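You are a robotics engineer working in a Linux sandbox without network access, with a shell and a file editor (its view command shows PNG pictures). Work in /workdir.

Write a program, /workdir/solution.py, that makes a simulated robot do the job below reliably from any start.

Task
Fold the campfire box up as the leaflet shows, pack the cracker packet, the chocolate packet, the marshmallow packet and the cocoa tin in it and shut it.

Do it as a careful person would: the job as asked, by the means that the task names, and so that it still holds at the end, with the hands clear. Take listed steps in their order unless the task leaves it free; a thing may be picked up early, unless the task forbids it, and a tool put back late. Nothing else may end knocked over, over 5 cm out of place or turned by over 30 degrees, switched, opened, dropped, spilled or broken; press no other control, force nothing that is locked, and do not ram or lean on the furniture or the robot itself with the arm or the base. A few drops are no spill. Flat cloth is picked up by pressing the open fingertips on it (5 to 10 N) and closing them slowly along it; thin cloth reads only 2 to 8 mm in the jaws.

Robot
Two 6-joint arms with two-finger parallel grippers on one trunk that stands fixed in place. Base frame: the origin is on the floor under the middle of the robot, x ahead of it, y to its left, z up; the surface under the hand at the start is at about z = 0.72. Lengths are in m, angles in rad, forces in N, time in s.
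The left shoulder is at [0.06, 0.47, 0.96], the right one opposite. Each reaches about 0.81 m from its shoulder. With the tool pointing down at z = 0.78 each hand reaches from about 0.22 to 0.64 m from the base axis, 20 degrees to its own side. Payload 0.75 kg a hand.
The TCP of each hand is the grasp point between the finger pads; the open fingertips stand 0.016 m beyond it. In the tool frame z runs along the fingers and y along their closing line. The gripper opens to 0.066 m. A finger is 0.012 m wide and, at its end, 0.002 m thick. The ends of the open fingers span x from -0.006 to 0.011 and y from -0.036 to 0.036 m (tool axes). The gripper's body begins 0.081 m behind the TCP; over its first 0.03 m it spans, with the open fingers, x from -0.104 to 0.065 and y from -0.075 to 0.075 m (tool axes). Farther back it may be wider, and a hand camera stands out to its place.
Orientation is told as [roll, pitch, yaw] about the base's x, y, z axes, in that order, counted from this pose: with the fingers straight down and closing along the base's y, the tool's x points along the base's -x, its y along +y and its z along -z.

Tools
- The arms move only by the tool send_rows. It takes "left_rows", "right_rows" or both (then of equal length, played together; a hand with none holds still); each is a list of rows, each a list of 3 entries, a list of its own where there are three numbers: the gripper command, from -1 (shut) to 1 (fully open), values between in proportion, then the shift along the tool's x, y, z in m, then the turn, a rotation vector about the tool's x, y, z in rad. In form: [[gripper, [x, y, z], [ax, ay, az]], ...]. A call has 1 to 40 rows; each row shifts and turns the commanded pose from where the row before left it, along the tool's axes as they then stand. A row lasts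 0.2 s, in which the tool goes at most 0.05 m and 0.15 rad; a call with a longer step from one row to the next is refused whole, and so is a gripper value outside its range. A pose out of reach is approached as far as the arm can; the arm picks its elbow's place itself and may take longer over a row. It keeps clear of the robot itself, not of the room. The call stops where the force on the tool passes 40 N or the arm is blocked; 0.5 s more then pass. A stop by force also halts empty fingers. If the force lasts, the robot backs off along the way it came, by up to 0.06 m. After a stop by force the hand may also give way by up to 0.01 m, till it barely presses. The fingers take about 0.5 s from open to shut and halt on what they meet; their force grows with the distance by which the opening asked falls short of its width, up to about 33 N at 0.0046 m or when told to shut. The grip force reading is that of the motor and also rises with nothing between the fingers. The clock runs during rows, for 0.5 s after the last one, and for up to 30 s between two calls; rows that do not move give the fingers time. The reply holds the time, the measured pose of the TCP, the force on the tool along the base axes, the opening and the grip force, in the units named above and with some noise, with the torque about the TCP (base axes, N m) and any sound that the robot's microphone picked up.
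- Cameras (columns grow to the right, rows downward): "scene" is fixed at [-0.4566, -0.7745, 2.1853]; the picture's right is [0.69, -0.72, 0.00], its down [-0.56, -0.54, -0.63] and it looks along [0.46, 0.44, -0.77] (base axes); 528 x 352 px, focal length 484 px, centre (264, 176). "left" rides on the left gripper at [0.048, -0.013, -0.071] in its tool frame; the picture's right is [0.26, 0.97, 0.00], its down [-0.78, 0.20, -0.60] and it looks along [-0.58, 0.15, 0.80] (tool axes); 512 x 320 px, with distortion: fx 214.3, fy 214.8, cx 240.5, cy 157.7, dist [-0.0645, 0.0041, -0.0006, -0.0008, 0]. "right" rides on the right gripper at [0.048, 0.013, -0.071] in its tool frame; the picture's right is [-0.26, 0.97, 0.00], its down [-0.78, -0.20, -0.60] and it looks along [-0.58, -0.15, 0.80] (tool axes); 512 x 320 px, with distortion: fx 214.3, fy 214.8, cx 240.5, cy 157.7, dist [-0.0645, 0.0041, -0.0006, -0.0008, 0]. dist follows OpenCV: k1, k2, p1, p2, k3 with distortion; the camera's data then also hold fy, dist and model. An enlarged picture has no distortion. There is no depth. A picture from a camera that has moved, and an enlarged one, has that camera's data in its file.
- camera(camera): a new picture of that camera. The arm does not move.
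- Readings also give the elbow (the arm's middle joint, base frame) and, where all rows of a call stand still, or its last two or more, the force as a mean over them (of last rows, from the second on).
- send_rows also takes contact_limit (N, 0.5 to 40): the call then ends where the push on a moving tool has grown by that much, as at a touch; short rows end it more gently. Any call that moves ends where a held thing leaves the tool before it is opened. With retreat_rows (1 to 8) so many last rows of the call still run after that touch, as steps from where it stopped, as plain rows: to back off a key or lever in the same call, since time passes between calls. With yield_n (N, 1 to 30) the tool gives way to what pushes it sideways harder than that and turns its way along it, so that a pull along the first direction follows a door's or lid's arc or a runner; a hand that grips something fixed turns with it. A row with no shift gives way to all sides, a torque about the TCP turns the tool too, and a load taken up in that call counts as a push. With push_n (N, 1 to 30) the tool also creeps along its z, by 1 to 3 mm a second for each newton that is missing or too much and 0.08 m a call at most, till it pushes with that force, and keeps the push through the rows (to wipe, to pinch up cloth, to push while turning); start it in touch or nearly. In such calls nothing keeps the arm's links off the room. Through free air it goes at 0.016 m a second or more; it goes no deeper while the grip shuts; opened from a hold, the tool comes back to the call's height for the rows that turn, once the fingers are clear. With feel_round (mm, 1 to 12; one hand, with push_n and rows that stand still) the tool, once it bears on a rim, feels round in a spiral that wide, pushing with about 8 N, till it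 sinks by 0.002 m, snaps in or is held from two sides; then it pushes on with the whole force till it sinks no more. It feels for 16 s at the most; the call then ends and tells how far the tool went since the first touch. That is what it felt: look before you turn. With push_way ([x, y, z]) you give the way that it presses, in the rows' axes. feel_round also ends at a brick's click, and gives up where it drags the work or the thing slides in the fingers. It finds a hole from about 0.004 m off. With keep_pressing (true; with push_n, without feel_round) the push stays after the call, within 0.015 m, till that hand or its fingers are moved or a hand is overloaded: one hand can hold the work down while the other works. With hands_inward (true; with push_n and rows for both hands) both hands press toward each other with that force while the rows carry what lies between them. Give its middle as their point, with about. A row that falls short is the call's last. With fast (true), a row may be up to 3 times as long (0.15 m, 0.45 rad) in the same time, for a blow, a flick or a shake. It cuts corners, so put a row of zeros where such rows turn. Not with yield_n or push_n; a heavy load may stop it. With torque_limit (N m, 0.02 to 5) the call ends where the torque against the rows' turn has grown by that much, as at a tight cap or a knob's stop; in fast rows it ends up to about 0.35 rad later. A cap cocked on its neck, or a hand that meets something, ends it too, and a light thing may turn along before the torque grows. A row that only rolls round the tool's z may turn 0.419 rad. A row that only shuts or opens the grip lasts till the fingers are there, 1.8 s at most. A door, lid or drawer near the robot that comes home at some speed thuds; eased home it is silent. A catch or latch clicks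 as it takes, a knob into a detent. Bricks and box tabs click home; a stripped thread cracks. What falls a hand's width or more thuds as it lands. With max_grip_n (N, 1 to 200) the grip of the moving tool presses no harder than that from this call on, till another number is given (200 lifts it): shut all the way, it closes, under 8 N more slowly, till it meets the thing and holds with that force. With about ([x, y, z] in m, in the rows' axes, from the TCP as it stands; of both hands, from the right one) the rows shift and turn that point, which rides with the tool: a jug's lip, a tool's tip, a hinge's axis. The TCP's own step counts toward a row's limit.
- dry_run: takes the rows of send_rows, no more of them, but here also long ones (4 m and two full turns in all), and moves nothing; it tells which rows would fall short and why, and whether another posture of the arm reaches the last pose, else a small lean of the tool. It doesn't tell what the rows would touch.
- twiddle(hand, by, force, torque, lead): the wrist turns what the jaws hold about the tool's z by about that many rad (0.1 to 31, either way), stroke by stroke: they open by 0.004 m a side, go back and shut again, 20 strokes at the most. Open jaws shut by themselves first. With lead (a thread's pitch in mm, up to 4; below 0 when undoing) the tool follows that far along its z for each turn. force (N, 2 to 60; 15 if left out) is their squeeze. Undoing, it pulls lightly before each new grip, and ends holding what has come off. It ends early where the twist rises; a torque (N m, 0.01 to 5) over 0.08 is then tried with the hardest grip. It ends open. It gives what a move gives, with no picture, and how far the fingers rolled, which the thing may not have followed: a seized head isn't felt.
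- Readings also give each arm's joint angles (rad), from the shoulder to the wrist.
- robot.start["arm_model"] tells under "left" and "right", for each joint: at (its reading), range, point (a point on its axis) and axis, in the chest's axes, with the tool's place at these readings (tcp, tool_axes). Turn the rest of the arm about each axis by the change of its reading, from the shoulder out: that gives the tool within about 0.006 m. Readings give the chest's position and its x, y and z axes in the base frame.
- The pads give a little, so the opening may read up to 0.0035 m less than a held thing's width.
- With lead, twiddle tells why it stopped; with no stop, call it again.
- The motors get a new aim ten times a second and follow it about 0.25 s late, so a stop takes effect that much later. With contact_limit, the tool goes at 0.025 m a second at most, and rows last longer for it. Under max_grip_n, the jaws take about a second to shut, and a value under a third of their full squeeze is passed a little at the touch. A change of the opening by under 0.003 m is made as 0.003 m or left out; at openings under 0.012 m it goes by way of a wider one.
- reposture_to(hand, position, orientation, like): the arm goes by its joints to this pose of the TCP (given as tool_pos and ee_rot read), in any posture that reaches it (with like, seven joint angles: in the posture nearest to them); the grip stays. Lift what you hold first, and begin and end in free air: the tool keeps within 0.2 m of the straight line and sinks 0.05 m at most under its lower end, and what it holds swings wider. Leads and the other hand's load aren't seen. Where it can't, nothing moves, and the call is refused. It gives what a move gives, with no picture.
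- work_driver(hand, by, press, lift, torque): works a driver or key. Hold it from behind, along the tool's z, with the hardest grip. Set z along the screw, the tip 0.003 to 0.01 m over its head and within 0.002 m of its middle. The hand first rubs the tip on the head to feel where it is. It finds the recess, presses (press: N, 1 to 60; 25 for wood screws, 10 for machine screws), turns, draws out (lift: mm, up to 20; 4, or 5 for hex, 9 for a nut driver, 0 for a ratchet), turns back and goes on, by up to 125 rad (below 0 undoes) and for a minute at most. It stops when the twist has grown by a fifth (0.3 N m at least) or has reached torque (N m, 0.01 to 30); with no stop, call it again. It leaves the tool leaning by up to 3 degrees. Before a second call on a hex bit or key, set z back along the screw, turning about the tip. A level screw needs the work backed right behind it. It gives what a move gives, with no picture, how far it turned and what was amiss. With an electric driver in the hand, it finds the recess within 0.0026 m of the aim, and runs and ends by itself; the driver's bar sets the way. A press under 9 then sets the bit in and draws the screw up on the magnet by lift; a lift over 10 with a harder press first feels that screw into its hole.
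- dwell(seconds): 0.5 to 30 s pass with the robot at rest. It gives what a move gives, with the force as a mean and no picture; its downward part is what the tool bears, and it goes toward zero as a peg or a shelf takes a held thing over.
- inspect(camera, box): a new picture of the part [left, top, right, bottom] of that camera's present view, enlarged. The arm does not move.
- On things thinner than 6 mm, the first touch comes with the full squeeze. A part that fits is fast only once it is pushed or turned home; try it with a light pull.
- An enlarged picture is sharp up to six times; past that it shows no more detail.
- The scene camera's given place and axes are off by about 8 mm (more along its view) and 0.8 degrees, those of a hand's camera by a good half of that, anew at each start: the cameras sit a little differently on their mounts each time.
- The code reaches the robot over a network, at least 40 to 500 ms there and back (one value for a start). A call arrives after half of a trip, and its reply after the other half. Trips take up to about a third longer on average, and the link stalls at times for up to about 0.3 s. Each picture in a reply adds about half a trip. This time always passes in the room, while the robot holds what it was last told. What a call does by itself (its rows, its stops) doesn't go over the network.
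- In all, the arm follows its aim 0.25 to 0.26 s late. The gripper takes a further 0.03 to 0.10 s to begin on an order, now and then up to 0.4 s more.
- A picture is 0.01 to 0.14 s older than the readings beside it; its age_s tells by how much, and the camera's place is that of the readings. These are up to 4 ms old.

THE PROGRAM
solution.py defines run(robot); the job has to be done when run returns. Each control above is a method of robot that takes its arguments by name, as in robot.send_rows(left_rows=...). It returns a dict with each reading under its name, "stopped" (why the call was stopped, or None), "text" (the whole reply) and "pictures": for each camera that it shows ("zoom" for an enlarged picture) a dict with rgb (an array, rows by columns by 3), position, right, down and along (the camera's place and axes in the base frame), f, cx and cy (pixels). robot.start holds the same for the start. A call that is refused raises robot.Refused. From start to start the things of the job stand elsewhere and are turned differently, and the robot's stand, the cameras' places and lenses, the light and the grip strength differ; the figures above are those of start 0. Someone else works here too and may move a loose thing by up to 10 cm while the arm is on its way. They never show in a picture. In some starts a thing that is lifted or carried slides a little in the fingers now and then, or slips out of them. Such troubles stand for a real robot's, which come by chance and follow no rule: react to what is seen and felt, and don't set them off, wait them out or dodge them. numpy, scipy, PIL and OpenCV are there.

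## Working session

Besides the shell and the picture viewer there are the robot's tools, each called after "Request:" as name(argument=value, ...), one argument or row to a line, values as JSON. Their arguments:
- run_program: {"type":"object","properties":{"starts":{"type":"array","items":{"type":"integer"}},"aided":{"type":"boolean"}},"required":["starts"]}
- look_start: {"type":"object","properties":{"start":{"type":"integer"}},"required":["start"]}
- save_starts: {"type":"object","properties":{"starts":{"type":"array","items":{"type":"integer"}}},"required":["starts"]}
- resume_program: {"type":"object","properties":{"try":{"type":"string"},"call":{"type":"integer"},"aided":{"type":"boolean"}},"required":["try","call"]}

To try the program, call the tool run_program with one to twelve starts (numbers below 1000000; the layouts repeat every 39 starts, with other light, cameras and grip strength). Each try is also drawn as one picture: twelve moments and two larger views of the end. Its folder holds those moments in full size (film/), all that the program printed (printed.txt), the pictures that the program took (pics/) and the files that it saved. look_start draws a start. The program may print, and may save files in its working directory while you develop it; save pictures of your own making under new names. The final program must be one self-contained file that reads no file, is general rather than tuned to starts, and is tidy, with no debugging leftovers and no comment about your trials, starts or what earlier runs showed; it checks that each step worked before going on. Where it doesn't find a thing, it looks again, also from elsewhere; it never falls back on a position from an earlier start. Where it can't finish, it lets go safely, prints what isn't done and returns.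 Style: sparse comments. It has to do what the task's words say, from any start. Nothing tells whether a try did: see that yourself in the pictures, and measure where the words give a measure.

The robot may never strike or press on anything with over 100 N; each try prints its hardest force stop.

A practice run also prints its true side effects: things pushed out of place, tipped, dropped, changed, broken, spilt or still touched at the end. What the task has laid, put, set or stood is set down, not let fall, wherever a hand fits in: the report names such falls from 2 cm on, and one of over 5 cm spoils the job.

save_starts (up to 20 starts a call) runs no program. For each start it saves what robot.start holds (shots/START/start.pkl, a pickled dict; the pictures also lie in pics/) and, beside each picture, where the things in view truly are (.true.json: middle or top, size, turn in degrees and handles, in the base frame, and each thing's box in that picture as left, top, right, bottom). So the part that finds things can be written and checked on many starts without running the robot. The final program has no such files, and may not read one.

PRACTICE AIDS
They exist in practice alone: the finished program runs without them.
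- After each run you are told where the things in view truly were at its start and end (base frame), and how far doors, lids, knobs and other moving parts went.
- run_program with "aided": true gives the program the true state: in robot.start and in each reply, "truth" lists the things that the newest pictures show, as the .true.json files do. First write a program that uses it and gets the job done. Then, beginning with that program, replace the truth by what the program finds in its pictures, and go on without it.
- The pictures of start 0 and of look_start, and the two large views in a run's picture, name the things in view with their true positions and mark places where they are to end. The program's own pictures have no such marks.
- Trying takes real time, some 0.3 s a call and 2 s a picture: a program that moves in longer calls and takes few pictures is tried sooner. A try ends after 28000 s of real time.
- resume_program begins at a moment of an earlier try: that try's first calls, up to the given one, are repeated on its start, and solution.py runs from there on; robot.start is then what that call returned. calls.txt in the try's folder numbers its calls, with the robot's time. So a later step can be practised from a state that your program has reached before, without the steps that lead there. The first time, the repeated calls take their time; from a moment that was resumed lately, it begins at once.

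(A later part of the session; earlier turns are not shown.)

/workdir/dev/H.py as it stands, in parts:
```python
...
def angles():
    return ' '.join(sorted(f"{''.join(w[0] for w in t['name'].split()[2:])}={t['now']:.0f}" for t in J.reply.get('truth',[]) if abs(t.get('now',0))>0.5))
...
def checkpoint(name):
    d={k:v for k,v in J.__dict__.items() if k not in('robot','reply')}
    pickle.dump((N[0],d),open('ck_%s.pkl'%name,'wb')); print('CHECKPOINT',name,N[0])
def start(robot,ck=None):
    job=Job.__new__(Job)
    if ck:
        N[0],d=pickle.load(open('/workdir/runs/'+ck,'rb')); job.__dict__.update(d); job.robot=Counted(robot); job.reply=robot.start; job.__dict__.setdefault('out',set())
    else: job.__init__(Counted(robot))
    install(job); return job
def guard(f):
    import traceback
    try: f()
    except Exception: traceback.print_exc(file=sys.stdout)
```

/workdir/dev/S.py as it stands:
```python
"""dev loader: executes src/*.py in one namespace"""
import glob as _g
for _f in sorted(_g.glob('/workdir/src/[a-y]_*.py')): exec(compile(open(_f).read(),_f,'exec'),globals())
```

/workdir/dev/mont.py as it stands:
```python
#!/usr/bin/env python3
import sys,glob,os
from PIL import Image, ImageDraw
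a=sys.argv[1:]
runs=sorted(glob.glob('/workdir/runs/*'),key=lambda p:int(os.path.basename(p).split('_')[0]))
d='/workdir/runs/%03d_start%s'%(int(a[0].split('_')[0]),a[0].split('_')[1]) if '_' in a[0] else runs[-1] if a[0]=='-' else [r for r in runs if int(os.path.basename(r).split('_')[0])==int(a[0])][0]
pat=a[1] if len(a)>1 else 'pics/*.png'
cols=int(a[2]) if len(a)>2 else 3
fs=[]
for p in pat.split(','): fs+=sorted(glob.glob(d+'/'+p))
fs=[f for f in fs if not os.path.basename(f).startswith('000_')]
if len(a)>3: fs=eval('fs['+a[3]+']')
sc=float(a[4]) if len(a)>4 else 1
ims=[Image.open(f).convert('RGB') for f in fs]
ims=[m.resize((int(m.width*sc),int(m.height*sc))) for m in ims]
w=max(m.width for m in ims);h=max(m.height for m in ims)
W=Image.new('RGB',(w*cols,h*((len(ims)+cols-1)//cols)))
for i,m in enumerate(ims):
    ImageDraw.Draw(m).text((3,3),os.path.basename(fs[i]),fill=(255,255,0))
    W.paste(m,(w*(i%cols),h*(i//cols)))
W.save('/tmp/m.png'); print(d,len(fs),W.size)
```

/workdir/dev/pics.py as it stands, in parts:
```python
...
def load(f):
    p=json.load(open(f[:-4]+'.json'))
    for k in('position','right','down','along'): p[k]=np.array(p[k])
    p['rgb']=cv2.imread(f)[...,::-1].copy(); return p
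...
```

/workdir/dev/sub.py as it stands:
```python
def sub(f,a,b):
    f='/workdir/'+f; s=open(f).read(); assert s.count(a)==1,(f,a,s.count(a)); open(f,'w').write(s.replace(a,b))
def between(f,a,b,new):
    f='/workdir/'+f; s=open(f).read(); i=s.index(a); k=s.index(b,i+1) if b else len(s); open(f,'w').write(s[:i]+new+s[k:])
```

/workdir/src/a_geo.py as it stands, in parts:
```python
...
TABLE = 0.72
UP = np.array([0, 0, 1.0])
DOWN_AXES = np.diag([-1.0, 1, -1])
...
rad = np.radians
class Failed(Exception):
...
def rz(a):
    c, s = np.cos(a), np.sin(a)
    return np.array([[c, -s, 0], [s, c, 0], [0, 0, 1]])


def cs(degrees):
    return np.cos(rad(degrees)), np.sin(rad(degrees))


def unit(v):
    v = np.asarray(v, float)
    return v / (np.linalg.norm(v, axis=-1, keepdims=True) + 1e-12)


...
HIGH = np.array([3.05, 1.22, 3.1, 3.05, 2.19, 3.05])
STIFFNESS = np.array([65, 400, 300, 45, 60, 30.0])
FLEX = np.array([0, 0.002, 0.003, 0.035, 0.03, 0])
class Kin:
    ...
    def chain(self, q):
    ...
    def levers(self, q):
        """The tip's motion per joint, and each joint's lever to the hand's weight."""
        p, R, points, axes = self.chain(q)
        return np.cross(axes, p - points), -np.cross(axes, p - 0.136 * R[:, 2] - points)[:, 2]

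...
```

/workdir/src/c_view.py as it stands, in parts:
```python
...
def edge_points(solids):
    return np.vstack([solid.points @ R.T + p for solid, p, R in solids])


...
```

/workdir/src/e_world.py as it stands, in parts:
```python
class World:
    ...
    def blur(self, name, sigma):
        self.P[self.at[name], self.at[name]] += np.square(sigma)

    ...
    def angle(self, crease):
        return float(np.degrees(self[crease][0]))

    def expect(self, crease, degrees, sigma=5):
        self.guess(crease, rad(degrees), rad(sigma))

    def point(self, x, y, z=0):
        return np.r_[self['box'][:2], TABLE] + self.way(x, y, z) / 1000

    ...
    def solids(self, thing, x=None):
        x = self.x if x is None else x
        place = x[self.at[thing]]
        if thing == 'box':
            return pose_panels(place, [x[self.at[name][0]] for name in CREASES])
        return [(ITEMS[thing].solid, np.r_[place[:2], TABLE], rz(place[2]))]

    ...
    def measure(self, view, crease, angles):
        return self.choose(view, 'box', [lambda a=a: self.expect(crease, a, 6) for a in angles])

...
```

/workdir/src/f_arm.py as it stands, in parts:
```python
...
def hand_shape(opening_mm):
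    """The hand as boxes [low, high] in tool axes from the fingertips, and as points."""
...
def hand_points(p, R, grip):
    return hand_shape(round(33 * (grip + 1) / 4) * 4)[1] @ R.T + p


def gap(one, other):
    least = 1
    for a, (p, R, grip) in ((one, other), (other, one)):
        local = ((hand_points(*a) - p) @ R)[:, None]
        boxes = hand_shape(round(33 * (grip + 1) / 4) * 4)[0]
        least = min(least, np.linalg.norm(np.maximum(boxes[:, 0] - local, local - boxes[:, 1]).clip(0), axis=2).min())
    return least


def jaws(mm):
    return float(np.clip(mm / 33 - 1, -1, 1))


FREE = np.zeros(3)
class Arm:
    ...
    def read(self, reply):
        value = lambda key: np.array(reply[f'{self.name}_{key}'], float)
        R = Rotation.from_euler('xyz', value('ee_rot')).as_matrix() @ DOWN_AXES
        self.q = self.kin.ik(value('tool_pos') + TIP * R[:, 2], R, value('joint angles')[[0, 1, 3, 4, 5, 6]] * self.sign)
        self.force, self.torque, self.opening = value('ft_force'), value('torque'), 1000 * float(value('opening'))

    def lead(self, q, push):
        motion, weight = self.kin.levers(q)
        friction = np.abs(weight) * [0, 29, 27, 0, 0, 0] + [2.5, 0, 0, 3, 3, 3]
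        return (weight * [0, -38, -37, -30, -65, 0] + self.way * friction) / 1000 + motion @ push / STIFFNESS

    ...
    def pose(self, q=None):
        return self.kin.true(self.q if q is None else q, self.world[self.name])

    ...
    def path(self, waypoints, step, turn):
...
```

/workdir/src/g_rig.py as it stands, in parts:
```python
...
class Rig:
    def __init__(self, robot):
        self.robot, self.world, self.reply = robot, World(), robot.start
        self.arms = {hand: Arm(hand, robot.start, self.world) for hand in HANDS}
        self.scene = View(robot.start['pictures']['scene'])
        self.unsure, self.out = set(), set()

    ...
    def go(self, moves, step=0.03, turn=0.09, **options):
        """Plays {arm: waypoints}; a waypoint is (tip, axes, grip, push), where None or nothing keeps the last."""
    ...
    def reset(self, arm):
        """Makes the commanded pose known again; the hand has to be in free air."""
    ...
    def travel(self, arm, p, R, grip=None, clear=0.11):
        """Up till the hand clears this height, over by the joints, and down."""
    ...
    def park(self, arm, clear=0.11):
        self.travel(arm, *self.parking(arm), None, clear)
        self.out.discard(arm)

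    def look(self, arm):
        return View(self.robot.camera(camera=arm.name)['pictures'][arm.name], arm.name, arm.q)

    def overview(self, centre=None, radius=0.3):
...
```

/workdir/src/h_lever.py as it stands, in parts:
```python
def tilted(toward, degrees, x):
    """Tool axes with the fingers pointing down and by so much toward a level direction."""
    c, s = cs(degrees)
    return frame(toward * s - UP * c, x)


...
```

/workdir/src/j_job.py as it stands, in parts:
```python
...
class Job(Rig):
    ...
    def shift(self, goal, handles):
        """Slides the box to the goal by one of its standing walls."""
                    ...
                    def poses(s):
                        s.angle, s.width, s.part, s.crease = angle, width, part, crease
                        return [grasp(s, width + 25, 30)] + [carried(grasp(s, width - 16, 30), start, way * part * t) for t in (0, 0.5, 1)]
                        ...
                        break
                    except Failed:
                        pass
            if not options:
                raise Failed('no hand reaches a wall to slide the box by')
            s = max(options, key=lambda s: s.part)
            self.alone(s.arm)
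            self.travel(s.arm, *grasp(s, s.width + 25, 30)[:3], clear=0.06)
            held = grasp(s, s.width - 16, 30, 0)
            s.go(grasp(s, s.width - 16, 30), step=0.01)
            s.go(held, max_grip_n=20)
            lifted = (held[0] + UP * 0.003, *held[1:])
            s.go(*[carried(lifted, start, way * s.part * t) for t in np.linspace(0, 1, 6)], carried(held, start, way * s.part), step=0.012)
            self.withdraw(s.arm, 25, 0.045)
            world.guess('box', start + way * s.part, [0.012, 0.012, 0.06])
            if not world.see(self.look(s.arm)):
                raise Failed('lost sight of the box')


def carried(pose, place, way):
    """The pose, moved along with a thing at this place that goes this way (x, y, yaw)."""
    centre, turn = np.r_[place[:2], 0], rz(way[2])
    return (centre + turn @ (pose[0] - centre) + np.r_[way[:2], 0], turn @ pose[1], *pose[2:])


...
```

Request:
resume_program(
  try="042_start2",
  call=35,
  aided=true,
)

```text
start 2: the program ran to its end; ended at 256 s after 88 calls; force stops 0; side effects: none; picture: runs/045_start2/film.png
truly, at the start (base frame, m): campfire box middle [0.41, -0.009, 0.721], turned -7.0 degrees; cracker packet middle [0.58, -0.298, 0.734], turned 128.0 degrees; campfire box inside top [0.411, -0.008, 0.723], turned -7.0 degrees; chocolate packet middle [0.45, -0.364, 0.729], turned -122.0 degrees; marshmallow packet middle [0.596, 0.399, 0.734], turned -98.0 degrees; cocoa tin middle [0.402, 0.413, 0.734], turned 51.0 degrees; campfire box lid flap middle [0.448, 0.309, 0.721], turned to 0.0 degrees (shut 90.0, open 0.0); campfire box lid middle [0.436, 0.207, 0.721], turned to 0.0 degrees (shut 90.0, open 0.0); campfire box left lid wing middle [0.331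, 0.223, 0.721], turned to 0.0 degrees (shut 90.0, open 0.0); campfire box left front ear middle [0.282, -0.107, 0.721], turned to -0.0 degrees (shut 90.0, open 0.0); campfire box right lid wing middle [0.542, 0.198, 0.721], turned to 0.0 degrees (shut 90.0, open 0.0); campfire box wall top middle [0.394, -0.149, 0.721], turned to -0.0 degrees (shut 90.0, open 0.0); campfire box front wall middle [0.398, -0.12, 0.721], turned to -0.0 degrees (shut 90.0, open 0.0); campfire box inner wall middle [0.391, -0.176, 0.721], turned to -0.0 degrees (shut 90.0, open 0.0); campfire box back wall middle [0.423, 0.102, 0.721], turned to -0.0 degrees (shut 90.0, open 0.0); campfire box left side middle [0.295, 0.004, 0.721], turned to 0.0 degrees (shut 90.0, open 0.0)
truly, at the end (base frame, m): campfire box middle [0.402, -0.073, 0.722], turned -8.0 degrees; cracker packet middle [0.58, -0.298, 0.734], turned 128.0 degrees; campfire box inside top [0.402, -0.072, 0.723], turned -8.0 degrees; chocolate packet middle [0.45, -0.364, 0.729], turned -122.0 degrees; marshmallow packet middle [0.596, 0.399, 0.734], turned -98.0 degrees; cocoa tin middle [0.402, 0.413, 0.734], turned 51.0 degrees; campfire box left side middle [0.286, -0.057, 0.722], turned to 0.0 degrees (shut 90.0, open 0.0); campfire box left front ear middle [0.271, -0.168, 0.722], turned to 0.0 degrees (shut 90.0, open 0.0); campfire box front wall middle [0.386, -0.184, 0.722], turned to 0.0 degrees (shut 90.0, open 0.0); campfire box wall top middle [0.382, -0.212, 0.722], turned to 0.0 degrees (shut 90.0, open 0.0); campfire box inner wall middle [0.378, -0.24, 0.722], turned to 0.0 degrees (shut 90.0, open 0.0); campfire box left back ear middle [0.302, 0.053, 0.722], turned to 0.0 degrees (shut 90.0, open 0.0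); campfire box back wall middle [0.417, 0.037, 0.721], turned to -0.0 degrees (shut 90.0, open 0.0); campfire box right side middle [0.517, -0.09, 0.722], turned to 0.0 degrees (shut 90.0, open 0.0); campfire box right front ear middle [0.501, -0.201, 0.722], turned to 0.0 degrees (shut 90.0, open 0.0); campfire box right back ear middle [0.532, 0.021, 0.722], turned to 0.0 degrees (shut 90.0, open 0.0)
truly, parts that move: campfire box lid flap turns from 90 (shut) to 0 (open) degrees: 0 at the start, 0 to 0 on the way, 0 at the end; campfire box lid turns from 90 (shut) to 0 (open) degrees: 0 at the start, 0 to 0 on the way, 0 at the end; campfire box left lid wing turns from 90 (shut) to 0 (open) degrees: 0 at the start, 0 to 0 on the way, 0 at the end; campfire box left front ear turns from 90 (shut) to 0 (open) degrees: -0 at the start, -0 to -0 on the way, 0 at the end; campfire box right lid wing turns from 90 (shut) to 0 (open) degrees: 0 at the start, 0 to 0 on the way, 0 at the end; campfire box wall top turns from 90 (shut) to 0 (open) degrees: -0 at the start, -0 to -0 on the way, 0 at the end; campfire box front wall turns from 90 (shut) to 0 (open) degrees: -0 at the start, -0 to -0 on the way, 0 at the end; campfire box inner wall turns from 90 (shut) to 0 (open) degrees: -0 at the start, -0 to -0 on the way, 0 at the end
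```

```bash
cd /workdir; cat > /tmp/a.py <<'E'
import sys,pickle; sys.path.insert(0,'/workdir/dev')
from S import *
L=pickle.load(open('/workdir/runs/045_start2/log.pkl','rb'))
k=Kin([0.06,-0.47,0.96]); f=lambda v,d=0:' '.join('%*.*f'%(4+d,d,x) for x in v)
p0=None
for tag,q,c,F,T,st in L:
    p,R,pts,ax=k.chain(q); tcp=p-TIP*R[:,2]; out=unit((p-k.S)*[1,1,0]); 
    tau=np.cross(ax,tcp-pts)@F+ax@T; G=k.levers(q)[1]
    if 'r0.02' in tag and (p0 is None or tag[0]!=last): p0=p; print('G',G.round(3))
    last=tag[0]
    print('%-18s r%5.1f z%5.1f d'%(tag,(p-p0)@out*1000,(p[2]-TABLE)*1000),f((c-q)[[1,2,4]]*1000),'tau',f(-tau[[1,2,4]],2),'F',f([F@out,F[2]]))
E
python3 /tmp/a.py
```

```text
G [-0.     0.567  0.286  0.003  0.005  0.   ]
far free r0.02     r  0.0 z 37.4 d   -6  -29    4 tau  -1.04  -3.12  -2.32 F  -13    2
far free r0.00     r-23.1 z 23.3 d  -37  -14    0 tau   0.43   3.40   2.59 F   14   -4
far free r-0.02    r-42.8 z 23.3 d  -36  -17    7 tau   0.18   3.13   2.26 F   12   -4
far free r0.00     r-20.3 z 36.6 d   -3  -36   15 tau  -0.81  -2.92  -2.02 F  -11    2
far free r0.02     r -0.4 z 37.1 d   -2  -38   13 tau  -1.56  -3.66  -2.57 F  -14    2
far free r0.00     r-23.1 z 23.3 d  -38  -13   -1 tau   0.37   3.42   2.64 F   14   -4
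far free z0.06     r-25.2 z 50.5 d  -38  -22    2 tau  -2.70  -1.54  -0.06 F   -1   -5
far free z0.03     r-16.4 z 40.8 d   -7  -12   -1 tau   1.23   0.78   0.05 F    1    2
far free z0.01     r-17.1 z 19.8 d   -8  -13   -2 tau   0.82  -0.20  -0.58 F   -2    3
far press 0        r-17.8 z  9.7 d   -7  -15   -3 tau   0.47  -0.55  -0.74 F   -3    2
far press 4        r-18.4 z  6.7 d   -5  -17    7 tau   1.82   1.27   0.27 F    2    3
far press 8        r-21.6 z  4.0 d    1  -23   10 tau   1.84  -0.16  -0.82 F   -5    5
far press 12       r-21.5 z  3.9 d    6  -19   11 tau   5.15   2.00  -0.39 F   -2   10
far press 16       r-21.4 z  3.8 d   12  -15   11 tau   7.56   4.44   0.61 F    3   13
far press 20       r-21.4 z  3.7 d   17  -10   12 tau  10.24   6.75   1.40 F    8   16
far press 24       r-21.4 z  3.7 d   24  -10   17 tau  10.49   7.34   1.79 F   10   16
far press 28       r-21.5 z  3.7 d   30   -7   18 tau  10.10   4.81   0.11 F   -1   18
far press 24       r-21.6 z  3.7 d   25  -12   18 tau   8.25   3.70  -0.10 F   -2   16
far press 16       r-21.7 z  3.8 d   10  -12    7 tau   4.84   1.25  -0.74 F   -5   10
far press 8        r-21.6 z  3.9 d   -0  -20    6 tau   4.04   1.84  -0.07 F   -1    8
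far press 16       r-21.5 z  3.8 d   13  -19   15 tau   8.63   6.22   1.56 F    9   13
far pitch 8 0      r-22.0 z  3.9 d    1  -23    8 tau   4.71   2.85   0.37 F    3    8
far pitch 8 4      r-22.1 z  5.3 d   -4  -10   -6 tau   5.96   3.90   0.70 F    4   10
far pitch 8 8      r-22.2 z  6.8 d   -1  -13   -0 tau   6.20   3.88   0.65 F    3   11
far pitch 8 4      r-22.8 z  5.4 d    4  -26   11 tau   1.29  -1.22  -1.28 F   -8    5
far pitch 8 0      r-22.8 z  4.0 d    4  -29   11 tau   1.53  -1.67  -1.87 F  -11    7
far pitch 8 -4     r-22.7 z  3.2 d   11  -42   21 tau   1.63  -1.75  -2.17 F  -12    7
far pitch 8 0      r-22.0 z  3.9 d    1  -23    8 tau   6.75   4.40   0.85 F    5   11
far pitch 16 0     r-22.0 z  3.8 d   12  -15   10 tau   7.40   3.59   0.10 F   -0   14
far pitch 16 4     r-22.2 z  5.3 d   13  -15   12 tau   7.89   4.90   0.90 F    4   13
far pitch 16 8     r-22.2 z  6.7 d   10   -5    6 tau   8.92   6.01   1.40 F    6   14
far pitch 16 4     r-22.4 z  5.5 d   16  -21   20 tau   5.49   2.02  -0.22 F   -3   11
far pitch 16 0     r-22.3 z  4.0 d   17  -24   18 tau   5.90   1.77  -0.75 F   -5   12
far pitch 16 -4    r-22.4 z  3.2 d   21  -33   20 tau   5.25   1.04  -1.26 F   -7   12
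far pitch 16 0     r-22.2 z  3.9 d   13  -17   10 tau   8.97   5.87   1.20 F    7   14
far pitch 26 0     r-22.3 z  3.8 d   27   -9   13 tau   9.71   3.89  -0.49 F   -4   19
far pitch 26 4     r-22.5 z  5.1 d   24    0   10 tau  11.71   7.85   1.78 F    9   18
far pitch 26 8     r-22.6 z  6.6 d   25    2   14 tau  11.72   8.46   2.33 F   10   18
far pitch 26 4     r-23.1 z  5.2 d   30  -13   24 tau   9.43   4.15  -0.02 F   -3   18
far pitch 26 0     r-22.9 z  3.8 d   29  -13   15 tau   9.30   3.36  -0.75 F   -6   19
far pitch 26 -4    r-22.7 z  2.9 d   32  -19   13 tau   9.34   2.66  -1.65 F   -9   20
far pitch 26 0     r-22.7 z  3.7 d   24   -3    5 tau  11.84   7.37   1.33 F    7   19
far up             r-25.3 z 21.7 d  -33  -28   10 tau  -0.18   1.74   1.42 F    8   -3
G [-0.     0.476  0.241  0.002  0.005 -0.   ]
near free r0.02    r  0.0 z 35.8 d   -5  -26    9 tau  -0.64  -2.48  -1.34 F   -8    1
near free r0.00    r-22.1 z 25.8 d  -32  -13    3 tau  -0.36   2.56   1.68 F    9   -4
near free r-0.02   r-41.4 z 25.9 d  -32  -11    5 tau  -0.46   2.78   1.76 F   10   -5
near free r0.00    r-20.8 z 35.5 d   -4  -27    8 tau  -0.15  -1.84  -1.03 F   -6    2
near free r0.02    r -0.4 z 35.4 d   -6  -26    8 tau  -0.98  -2.99  -1.59 F   -9    1
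near free r0.00    r-21.7 z 25.6 d  -33  -12    3 tau  -0.82   2.17   1.54 F    9   -5
near free z0.06    r-22.9 z 54.3 d  -31  -21   10 tau  -1.26   0.53   0.88 F    4   -4
near free z0.03    r-16.6 z 38.5 d   -5  -13    2 tau   1.00   0.59  -0.04 F    0    2
near free z0.01    r-16.9 z 18.4 d   -5  -13    0 tau   0.98   0.44  -0.11 F    0    2
near press 0       r-17.7 z  7.8 d   -4  -16    2 tau   1.03   0.01  -0.40 F   -1    3
near press 4       r-18.1 z  6.5 d   -2  -15    7 tau   1.39   1.23   0.28 F    2    2
near press 8       r-19.6 z  4.2 d   -1  -12    7 tau   2.87   1.25  -0.01 F   -0    6
near press 12      r-19.6 z  4.1 d    3   -9    8 tau   4.33   1.59  -0.16 F   -2   10
near press 16      r-19.6 z  4.1 d    8   -6    9 tau   5.47   3.44   0.72 F    2   10
near press 20      r-19.7 z  4.1 d   12   -4   10 tau   7.29   4.37   0.72 F    3   14
near press 24      r-19.6 z  4.1 d   18   -2   14 tau   8.89   6.22   1.20 F    7   17
near press 28      r-19.6 z  4.1 d   23   -0   16 tau   9.83   6.35   1.19 F    5   19
near press 24      r-19.8 z  4.1 d   18   -3   14 tau   7.53   4.14   0.55 F    1   15
near press 16      r-19.9 z  4.1 d    9  -10   13 tau   5.71   2.95   0.24 F    1   12
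near press 8       r-19.9 z  4.2 d    0  -16   11 tau   3.43   1.86   0.26 F    1    7
near press 16      r-19.9 z  4.1 d    9   -9   11 tau   6.03   3.24   0.36 F    1   12
near pitch 8 0     r-19.8 z  4.2 d   -1  -14    9 tau   4.24   2.05   0.08 F    0    9
near pitch 8 4     r-20.1 z  5.5 d   -1  -11    5 tau   5.01   3.80   0.84 F    5    9
near pitch 8 8     r-20.2 z  7.2 d   -0  -10    5 tau   5.39   3.29   0.52 F    2   11
near pitch 8 4     r-22.0 z  5.9 d    5  -23   13 tau   1.91  -0.51  -0.68 F   -5    6
near pitch 8 0     r-22.0 z  4.4 d    5  -26   16 tau   2.37  -0.28  -0.76 F   -5    7
near pitch 8 -4    r-21.8 z  3.4 d    5  -25   12 tau   2.12  -1.33  -1.47 F   -8    8
near pitch 8 0     r-21.8 z  4.1 d   -2  -10   -6 tau   6.01   3.09   0.05 F    1   13
near pitch 16 0    r-21.7 z  4.1 d   10  -11    6 tau   6.47   3.12   0.10 F    0   14
near pitch 16 4    r-21.7 z  5.3 d    8   -5    2 tau   7.27   4.13   0.40 F    2   16
near pitch 16 8    r-22.0 z  7.0 d    9   -2   -1 tau   7.81   4.23   0.52 F    2   17
near pitch 16 4    r-22.0 z  5.7 d   13  -15   16 tau   5.03   1.52  -0.26 F   -3   12
near pitch 16 0    r-21.7 z  4.5 d   16  -23   23 tau   4.47   1.56  -0.16 F   -2   10
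near pitch 16 -4   r-21.9 z  3.4 d   15  -20   12 tau   5.43   0.93  -1.05 F   -6   14
near pitch 16 0    r-21.6 z  4.0 d    8   -7    2 tau   7.49   4.20   0.34 F    2   16
near pitch 26 0    r-21.6 z  4.0 d   22   -5   12 tau   9.95   6.27   1.01 F    5   20
near pitch 26 4    r-21.5 z  5.2 d   20    1   11 tau  10.16   6.51   1.13 F    5   20
near pitch 26 8    r-22.2 z  6.9 d   22    2   12 tau  10.32   6.94   1.55 F    6   20
near pitch 26 4    r-22.6 z  5.4 d   26  -10   23 tau   7.98   4.04   0.51 F    0   17
near pitch 26 0    r-22.5 z  4.1 d   25  -12   17 tau   8.62   3.73  -0.03 F   -2   19
near pitch 26 -4   r-22.5 z  3.3 d   30  -21   22 tau   8.74   3.08  -0.63 F   -4   20
near pitch 26 0    r-22.5 z  4.1 d   22   -4    6 tau  10.12   6.36   0.99 F    5   20
near up            r-25.0 z 23.6 d  -30  -26   12 tau  -1.91  -0.05   0.65 F    3   -6
```

```bash
cd /workdir
python3 - <<'E'
import sys; sys.path.insert(0,'/workdir/dev')
from sub import *
sub('src/a_geo.py','[65, 400, 300,','[65, 210, 300,')
sub('src/f_arm.py','''        friction = np.abs(weight) * [0, 29, 27, 0, 0, 0] + [2.5, 0, 0, 3, 3, 3]
''','''        friction = np.abs(weight - motion @ push / 20) * [0, 27, 23, 0, 0, 0] + [2.5, 1, 2, 3, 3, 3]
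''')
between('src/f_arm.py','def gap(','def jaws','''def clearance(pose, points):
    p, R, grip = pose[:3]
    boxes, local = hand_shape(round(33 * (grip + 1) / 4) * 4)[0], ((points - p) @ R)[:, None]
    return np.linalg.norm(np.maximum(boxes[:, 0] - local, local - boxes[:, 1]).clip(0), axis=2).min(initial=1)


def gap(one, other):
    return min(clearance(one, hand_points(*other[:3])), clearance(other, hand_points(*one[:3])))


''')
sub('src/g_rig.py','self.unsure, self.out = set(), set()','self.unsure, self.out = set(self.arms.values()), set()')
sub('src/j_job.py','''def carried(''','''    def attitude(self, arm, places, cost):
        """The best choice of a place and tool axes; places(R) lists paths, cost(path) weighs what is in the way."""
        options = []
        for k, path in enumerate(places(DOWN_AXES)):
            out = unit((path[0][0] - arm.kin.S) * [1, 1, 0])
            for lean, swing in [(0, 0)] + [(lean, swing) for lean in (12, 23, 33) for swing in (0, 35, -35, 70, -70)]:
                for spin in range(-135, 136, 45):
                    R = tilted(rz(rad(swing)) @ out, lean, rz(rad(spin)) @ -out)
                    path = places(R)[k]
                    room = arm.room(path[::max(1, len(path) // 3)])
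                    options.append((min(room, 0.12) - 0.001 * lean - 0.0001 * abs(spin) - 0.01 * k - (room < 0), path))
        options.sort(key=lambda o: -o[0])
        best = -0.5, None
        for merit, path in options:
            if merit > best[0]:
                best = max(best, (merit - cost(path), path), key=lambda o: o[0])
        if best[1] is None:
            raise Failed(f'no pose within the {arm.name} arm\\'s reach')
        return best[1]

    def standing(self):
        points = edge_points(self.world.solids('box'))
        return points[points[:, 2] > TABLE + 0.012]

    def hold(self, arm, spots, work, press=18):
        """Pins the box to the table with shut fingertips, out of the way of the other hand's poses."""
        card = self.standing()
        cost = lambda path: (4 * max(0, 0.04 - min(gap(path[0], pose) for pose in work))
                             + 30 * max(0, 0.012 - clearance(path[0], card)))
        (p, R, _), = self.attitude(arm, lambda R: [[(self.world.point(*spot) + UP * 0.004, R, -1)] for spot in spots], cost)
        self.travel(arm, p + UP * 0.01, R, -1, 0.085)
        self.go({arm: [(p, R, -1, -UP * press)]}, 0.005)

    def lift_off(self, arm):
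        self.go({arm: [(*arm.pose(), None, FREE), (arm.pose()[0] + UP * 0.02,)]}, 0.01)

    def ear_path(self, ear, R):
        s, end = ear[1], -1 if ear[0] == 'front ear' else 1
        c, n = cs(self.world.angle(('side', s)))
        hinge = np.array([s * (91.5 + 48 * c), end * 83.3, 1.5 + 48 * n])
        flat, inward = np.array([0, end, 0]), np.array([-s * n, 0, c])
        at = lambda a, lift=0: self.world.point(*(hinge + flat * (35 * cs(a)[0] + 10.5 * cs(a)[1])
                                                  + inward * (35 * cs(a)[1] - 10.5 * cs(a)[0]) + UP * lift))
        return [(p + 0.015 * R[:, 2], R, -1) for p in [at(a) for a in (*range(-20, 171, 19), 150)] + [at(140, 30)]]

    def tuck(self, ear):
        arm, other = (self.front_arm, self.lid_arm)[::1 if ear[0] == 'front ear' else -1]
        end = -1 if ear[0] == 'front ear' else 1
        path = self.attitude(arm, lambda R: [self.ear_path(ear, R)], lambda path: 0.1 * abs(path[0][1][2, 0]))
        self.park(arm) if arm in self.out else None
        self.hold(other, [(0, -end * 40), (-ear[1] * 30, -end * 40)], path[::3])
        self.travel(arm, *path[0], 0.075)
        self.go({arm: path[1:-2]}, 0.008)
        self.go({arm: path[-2:]}, 0.008)
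        self.world.expect(ear, 90, 8)
        self.lift_off(other)


def carried(''')
s=open('/workdir/src/j_job.py').read().replace("the box')\n\n\n    def attitude","the box')\n\n    def attitude"); open('/workdir/src/j_job.py','w').write(s)
E
cat > solution.py <<'E'
import sys,os; sys.path.insert(0,'/workdir/dev')
from H import *
def run(robot):
    j=start(robot,'044_start2/ck_s2.pkl'); guard(lambda:job(j))
def job(j):
    j.unsure|=set(j.arms.values())
    j.shift(np.array([0.39,-0.01,0]),[('side',-1),('side',1)]); checkpoint('mid')
    for e in (('front ear',-1),('front ear',1),('back ear',1),('back ear',-1)):
        j.tuck(e); j.overview(j.world.point(0,0),0.2); print(angles())
    for a in j.arms.values(): j.park(a)
    j.world.blur('box',[0.005,0.005,0.03])
    j.world.see(j.overview(j.world.point(0,0),0.25)); checkpoint('ears')
E
tail -5 runs/044_start2/out.txt | cut -c1-200
```

```text
#269 471 turn r A[-18.7 4.5 30.9] B[-8.7 10.5] o11.7 S2 F[1 0 30] T-0.41 lbe=-1 lfe=-1 ls=73 rs=121 b[0 -3 -0]  
#270 472 let_go r A[-15.9 4.7 31.6] B[-8.0 9.5] o9.2 S4 F[-2 5 30] T-0.08 lbe=-1 lfe=-1 ls=73 rs=123 b[0 -3 -0]  
#271 477 let_go r A[-19.8 3.8 2.8] B[46.1 7.0] o66.0 S0 F[-6 11 13] T-0.27 lbe=-1 ls=73 rs=67 b[-10 -1 -0]  
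#272 479 let_go r A[-19.0 14.1 3.0] B[46.9 17.6] o66.0 S0 F[2 -3 -6] T0.15 lbe=-1 ls=73 rs=67 b[-9 0 -0]  
CHECKPOINT s2 272
```

Request:
resume_program(
  try="044_start2",
  call=272,
  aided=true,
)

```text
start 2: the program ran to its end; ended at 499 s after 8 calls; force stops 1, the hardest at 40 N; side effects: none; picture: runs/046_start2/film.png
truly, at the start (base frame, m): campfire box middle [0.41, -0.009, 0.721], turned -7.0 degrees; cracker packet middle [0.58, -0.298, 0.734], turned 128.0 degrees; campfire box inside top [0.411, -0.008, 0.723], turned -7.0 degrees; chocolate packet middle [0.45, -0.364, 0.729], turned -122.0 degrees; marshmallow packet middle [0.596, 0.399, 0.734], turned -98.0 degrees; cocoa tin middle [0.402, 0.413, 0.734], turned 51.0 degrees; campfire box lid flap middle [0.448, 0.309, 0.721], turned to 0.0 degrees (shut 90.0, open 0.0); campfire box lid middle [0.436, 0.207, 0.721], turned to 0.0 degrees (shut 90.0, open 0.0); campfire box left lid wing middle [0.331, 0.223, 0.721], turned to 0.0 degrees (shut 90.0, open 0.0); campfire box left front ear middle [0.282, -0.107, 0.721], turned to -0.0 degrees (shut 90.0, open 0.0); campfire box right lid wing middle [0.542, 0.198, 0.721], turned to 0.0 degrees (shut 90.0, open 0.0); campfire box wall top middle [0.394, -0.149, 0.721], turned to -0.0 degrees (shut 90.0, open 0.0); campfire box front wall middle [0.398, -0.12, 0.721], turned to -0.0 degrees (shut 90.0, open 0.0); campfire box inner wall middle [0.391, -0.176, 0.721], turned to -0.0 degrees (shut 90.0, open 0.0); campfire box back wall middle [0.423, 0.102, 0.721], turned to -0.0 degrees (shut 90.0, open 0.0); campfire box left side middle [0.295, 0.004, 0.721], turned to 0.0 degrees (shut 90.0, open 0.0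)
truly, at the end (base frame, m): campfire box middle [0.299, -0.084, 0.722], turned -16.0 degrees; cracker packet middle [0.58, -0.298, 0.734], turned 128.0 degrees; campfire box inside top [0.3, -0.083, 0.723], turned -16.0 degrees; chocolate packet middle [0.45, -0.364, 0.729], turned -122.0 degrees; marshmallow packet middle [0.596, 0.399, 0.734], turned -98.0 degrees; cocoa tin middle [0.402, 0.413, 0.734], turned 51.0 degrees; campfire box right side middle [0.402, -0.113, 0.742], turned to 52.7 degrees (shut 90.0, open 0.0); campfire box right back ear middle [0.432, -0.006, 0.742], turned to 0.5 degrees (shut 90.0, open 0.0); campfire box right front ear middle [0.371, -0.222, 0.742], turned to 0.4 degrees (shut 90.0, open 0.0); campfire box back wall middle [0.33, 0.023, 0.721], turned to -0.0 degrees (shut 90.0, open 0.0); campfire box front wall middle [0.269, -0.192, 0.722], turned to 0.0 degrees (shut 90.0, open 0.0); campfire box wall top middle [0.261, -0.219, 0.722], turned to 0.2 degrees (shut 90.0, open 0.0); campfire box inner wall middle [0.254, -0.246, 0.722], turned to 0.2 degrees (shut 90.0, open 0.0); leaflet middle [0.75, 0.006, 0.853], turned -81.0 degrees; campfire box lid middle [0.359, 0.126, 0.721], turned to 0.0 degrees (shut 90.0, open 0.0); campfire box left side middle [0.204, -0.057, 0.746], turned to 72.9 degrees (shut 90.0, open 0.0)
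truly, parts that move: campfire box lid flap turns from 90 (shut) to 0 (open) degrees: 0 at the start, 0 to 0 on the way, 0 at the end; campfire box lid turns from 90 (shut) to 0 (open) degrees: 0 at the start, -0.2 to 0 on the way, 0 at the end; campfire box left lid wing turns from 90 (shut) to 0 (open) degrees: 0 at the start, 0 to 0.5 on the way, 0.5 at the end; campfire box left front ear turns from 90 (shut) to 0 (open) degrees: -0 at the start, -1.8 to -0 on the way, -1 at the end; campfire box right lid wing turns from 90 (shut) to 0 (open) degrees: 0 at the start, 0 to 0.1 on the way, 0.1 at the end; campfire box wall top turns from 90 (shut) to 0 (open) degrees: -0 at the start, -0 to 0.3 on the way, 0.2 at the end; campfire box front wall turns from 90 (shut) to 0 (open) degrees: -0 at the start, -0.5 to 0.6 on the way, 0 at the end; campfire box inner wall turns from 90 (shut) to 0 (open) degrees: -0 at the start, -0 to 0.3 on the way, 0.2 at the end
```

```bash
cd /workdir; dev/o
```

```text
#273 481 travel:shift r[106 2 62] e[1.6 1.6 0.0] F[1 -1 -5] o66 lbe=-1 ls=73 rs=67 b[-9 0 -0]  
#275 490 travel:shift r[125 -57 67] e[-1.7 -1.9 -2.0] F[-3 -2 2] o31 lfe=-1 ls=73 rs=67 b[-9 0 -0]  
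#276 492 shift r[109 -55 33] e[1.3 -0.1 0.1] F[1 -0 4] o31 lfe=-1 ls=73 rs=48 b[-25 8 -4]  
#277 494 shift r[105 -56 29] e[-2.0 -1.5 -3.1] F[-1 -2 2] o0 lfe=-1 ls=73 rs=53 b[-25 8 -4]  
#278 497 shift r[144 18 32] e[1.0 0.5 -0.6] F[-9 -9 3] o0 ls=73 rs=53 b[-25 8 -4]  
#279 498 withdraw r[159 11 73] e[0.8 -0.5 -0.6] F[-0 0 -5] o25 rs=53 b[-25 8 -4]  
  VIEW 280 right BAD n11 0.32 ls=74 rs=62 | rs=53 b[-60 -44 -11]
Traceback (most recent call last):
  File "/workdir/dev/H.py", line 70, in guard
    try: f()
         ~^^
  File "solution.py", line 4, in <lambda>
    j=start(robot,'044_start2/ck_s2.pkl'); guard(lambda:job(j))
                                                        ~~~^^^
  File "solution.py", line 7, in job
    j.shift(np.array([0.39,-0.01,0]),[('side',-1),('side',1)]); checkpoint('mid')
    ~~~~~~~^^^^^^^^^^^^^^^^^^^^^^^^^^^^^^^^^^^^^^^^^^^^^^^^^^^
  File "/workdir/src/j_job.py", line 126, in shift
    raise Failed('lost sight of the box')
S.Failed: lost sight of the box
```

```bash
cd /workdir; python3 - <<'E'
import sys; sys.path.insert(0,'/workdir/dev')
from sub import *
sub('src/j_job.py','''            held = grasp(s, s.width - 16, 30, 0)
            s.go(grasp(s, s.width - 16, 30), step=0.01)
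''','''            world.blur('box', [0.005, 0.005, 0.03])
            if not world.measure(self.look(s.arm), s.crease, [s.angle]):
                raise Failed('lost sight of the box')
            way += (start - world['box']) / s.part
            start, s.angle = world['box'], world.angle(s.crease)
            held = grasp(s, s.width - 16, 30, 0)
            s.go(grasp(s, s.width + 20, 30), grasp(s, s.width - 16, 30), step=0.01)
''')
E
```

```text
(no output)
```

Request:
resume_program(
  try="044_start2",
  call=272,
  aided=true,
)

```text
start 2: the program ran to its end; ended at 490 s after 4 calls; force stops 0; side effects: none; picture: runs/047_start2/film.png
truly, at the start (base frame, m): campfire box middle [0.41, -0.009, 0.721], turned -7.0 degrees; cracker packet middle [0.58, -0.298, 0.734], turned 128.0 degrees; campfire box inside top [0.411, -0.008, 0.723], turned -7.0 degrees; chocolate packet middle [0.45, -0.364, 0.729], turned -122.0 degrees; marshmallow packet middle [0.596, 0.399, 0.734], turned -98.0 degrees; cocoa tin middle [0.402, 0.413, 0.734], turned 51.0 degrees; campfire box lid flap middle [0.448, 0.309, 0.721], turned to 0.0 degrees (shut 90.0, open 0.0); campfire box lid middle [0.436, 0.207, 0.721], turned to 0.0 degrees (shut 90.0, open 0.0); campfire box left lid wing middle [0.331, 0.223, 0.721], turned to 0.0 degrees (shut 90.0, open 0.0); campfire box left front ear middle [0.282, -0.107, 0.721], turned to -0.0 degrees (shut 90.0, open 0.0); campfire box right lid wing middle [0.542, 0.198, 0.721], turned to 0.0 degrees (shut 90.0, open 0.0); campfire box wall top middle [0.394, -0.149, 0.721], turned to -0.0 degrees (shut 90.0, open 0.0); campfire box front wall middle [0.398, -0.12, 0.721], turned to -0.0 degrees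 (shut 90.0, open 0.0); campfire box inner wall middle [0.391, -0.176, 0.721], turned to -0.0 degrees (shut 90.0, open 0.0); campfire box back wall middle [0.423, 0.102, 0.721], turned to -0.0 degrees (shut 90.0, open 0.0); campfire box left side middle [0.295, 0.004, 0.721], turned to 0.0 degrees (shut 90.0, open 0.0)
truly, at the end (base frame, m): campfire box middle [0.313, -0.095, 0.722], turned -12.0 degrees; cracker packet middle [0.58, -0.298, 0.734], turned 128.0 degrees; campfire box inside top [0.313, -0.094, 0.723], turned -12.0 degrees; chocolate packet middle [0.45, -0.364, 0.729], turned -122.0 degrees; marshmallow packet middle [0.596, 0.399, 0.734], turned -98.0 degrees; cocoa tin middle [0.402, 0.413, 0.734], turned 51.0 degrees; campfire box right front ear middle [0.388, -0.226, 0.745], turned to 0.4 degrees (shut 90.0, open 0.0); campfire box right side middle [0.412, -0.116, 0.745], turned to 67.2 degrees (shut 90.0, open 0.0); campfire box front wall middle [0.289, -0.204, 0.722], turned to 0.0 degrees (shut 90.0, open 0.0); campfire box wall top middle [0.283, -0.232, 0.722], turned to 0.2 degrees (shut 90.0, open 0.0); campfire box right back ear middle [0.435, -0.008, 0.745], turned to 0.5 degrees (shut 90.0, open 0.0); campfire box inner wall middle [0.277, -0.26, 0.722], turned to 0.2 degrees (shut 90.0, open 0.0); campfire box back wall middle [0.336, 0.014, 0.722], turned to 0.0 degrees (shut 90.0, open 0.0); campfire box left front ear middle [0.192, -0.184, 0.745], turned to -1.0 degrees (shut 90.0, open 0.0); campfire box left side middle [0.216, -0.074, 0.746], turned to 72.9 degrees (shut 90.0, open 0.0); campfire box left back ear middle [0.239, 0.034, 0.745], turned to -1.2 degrees (shut 90.0, open 0.0)
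truly, parts that move: campfire box lid flap turns from 90 (shut) to 0 (open) degrees: 0 at the start, 0 to 0 on the way, 0 at the end; campfire box lid turns from 90 (shut) to 0 (open) degrees: 0 at the start, 0 to 0 on the way, -0 at the end; campfire box left lid wing turns from 90 (shut) to 0 (open) degrees: 0 at the start, 0 to 0 on the way, 0 at the end; campfire box left front ear turns from 90 (shut) to 0 (open) degrees: -0 at the start, -1 to -0 on the way, -1 at the end; campfire box right lid wing turns from 90 (shut) to 0 (open) degrees: 0 at the start, 0 to 0.1 on the way, 0.1 at the end; campfire box wall top turns from 90 (shut) to 0 (open) degrees: -0 at the start, -0 to 0.2 on the way, 0.2 at the end; campfire box front wall turns from 90 (shut) to 0 (open) degrees: -0 at the start, -0 to -0 on the way, 0 at the end; campfire box inner wall turns from 90 (shut) to 0 (open) degrees: -0 at the start, -0 to 0.2 on the way, 0.2 at the end
```

```bash
cd /workdir; dev/o
```

```text
#273 481 travel:shift r[106 1 62] e[1.7 1.5 0.0] F[1 -1 -4] o66 lfe=-1 ls=73 rs=67 b[-9 0 -0]  
#275 490 travel:shift r[126 -56 67] e[-0.7 -1.4 -1.8] F[-2 -1 2] o31 lfe=-1 ls=73 rs=67 b[-9 0 -0]  
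  VIEW 276 right BAD n38 0.69 ls=74 rs=62 | lfe=-1 ls=73 rs=67 b[-9 0 -0]
Traceback (most recent call last):
  File "/workdir/dev/H.py", line 70, in guard
    try: f()
         ~^^
  File "solution.py", line 4, in <lambda>
    j=start(robot,'044_start2/ck_s2.pkl'); guard(lambda:job(j))
                                                        ~~~^^^
  File "solution.py", line 7, in job
    j.shift(np.array([0.39,-0.01,0]),[('side',-1),('side',1)]); checkpoint('mid')
    ~~~~~~~^^^^^^^^^^^^^^^^^^^^^^^^^^^^^^^^^^^^^^^^^^^^^^^^^^^
  File "/workdir/src/j_job.py", line 120, in shift
    raise Failed('lost sight of the box')
S.Failed: lost sight of the box
```

```bash
cd /workdir; python3 dev/mont.py 47 'ov/*.png' 1 : 1.5
```

```text
/workdir/runs/047_start2 1 (858, 540)
```

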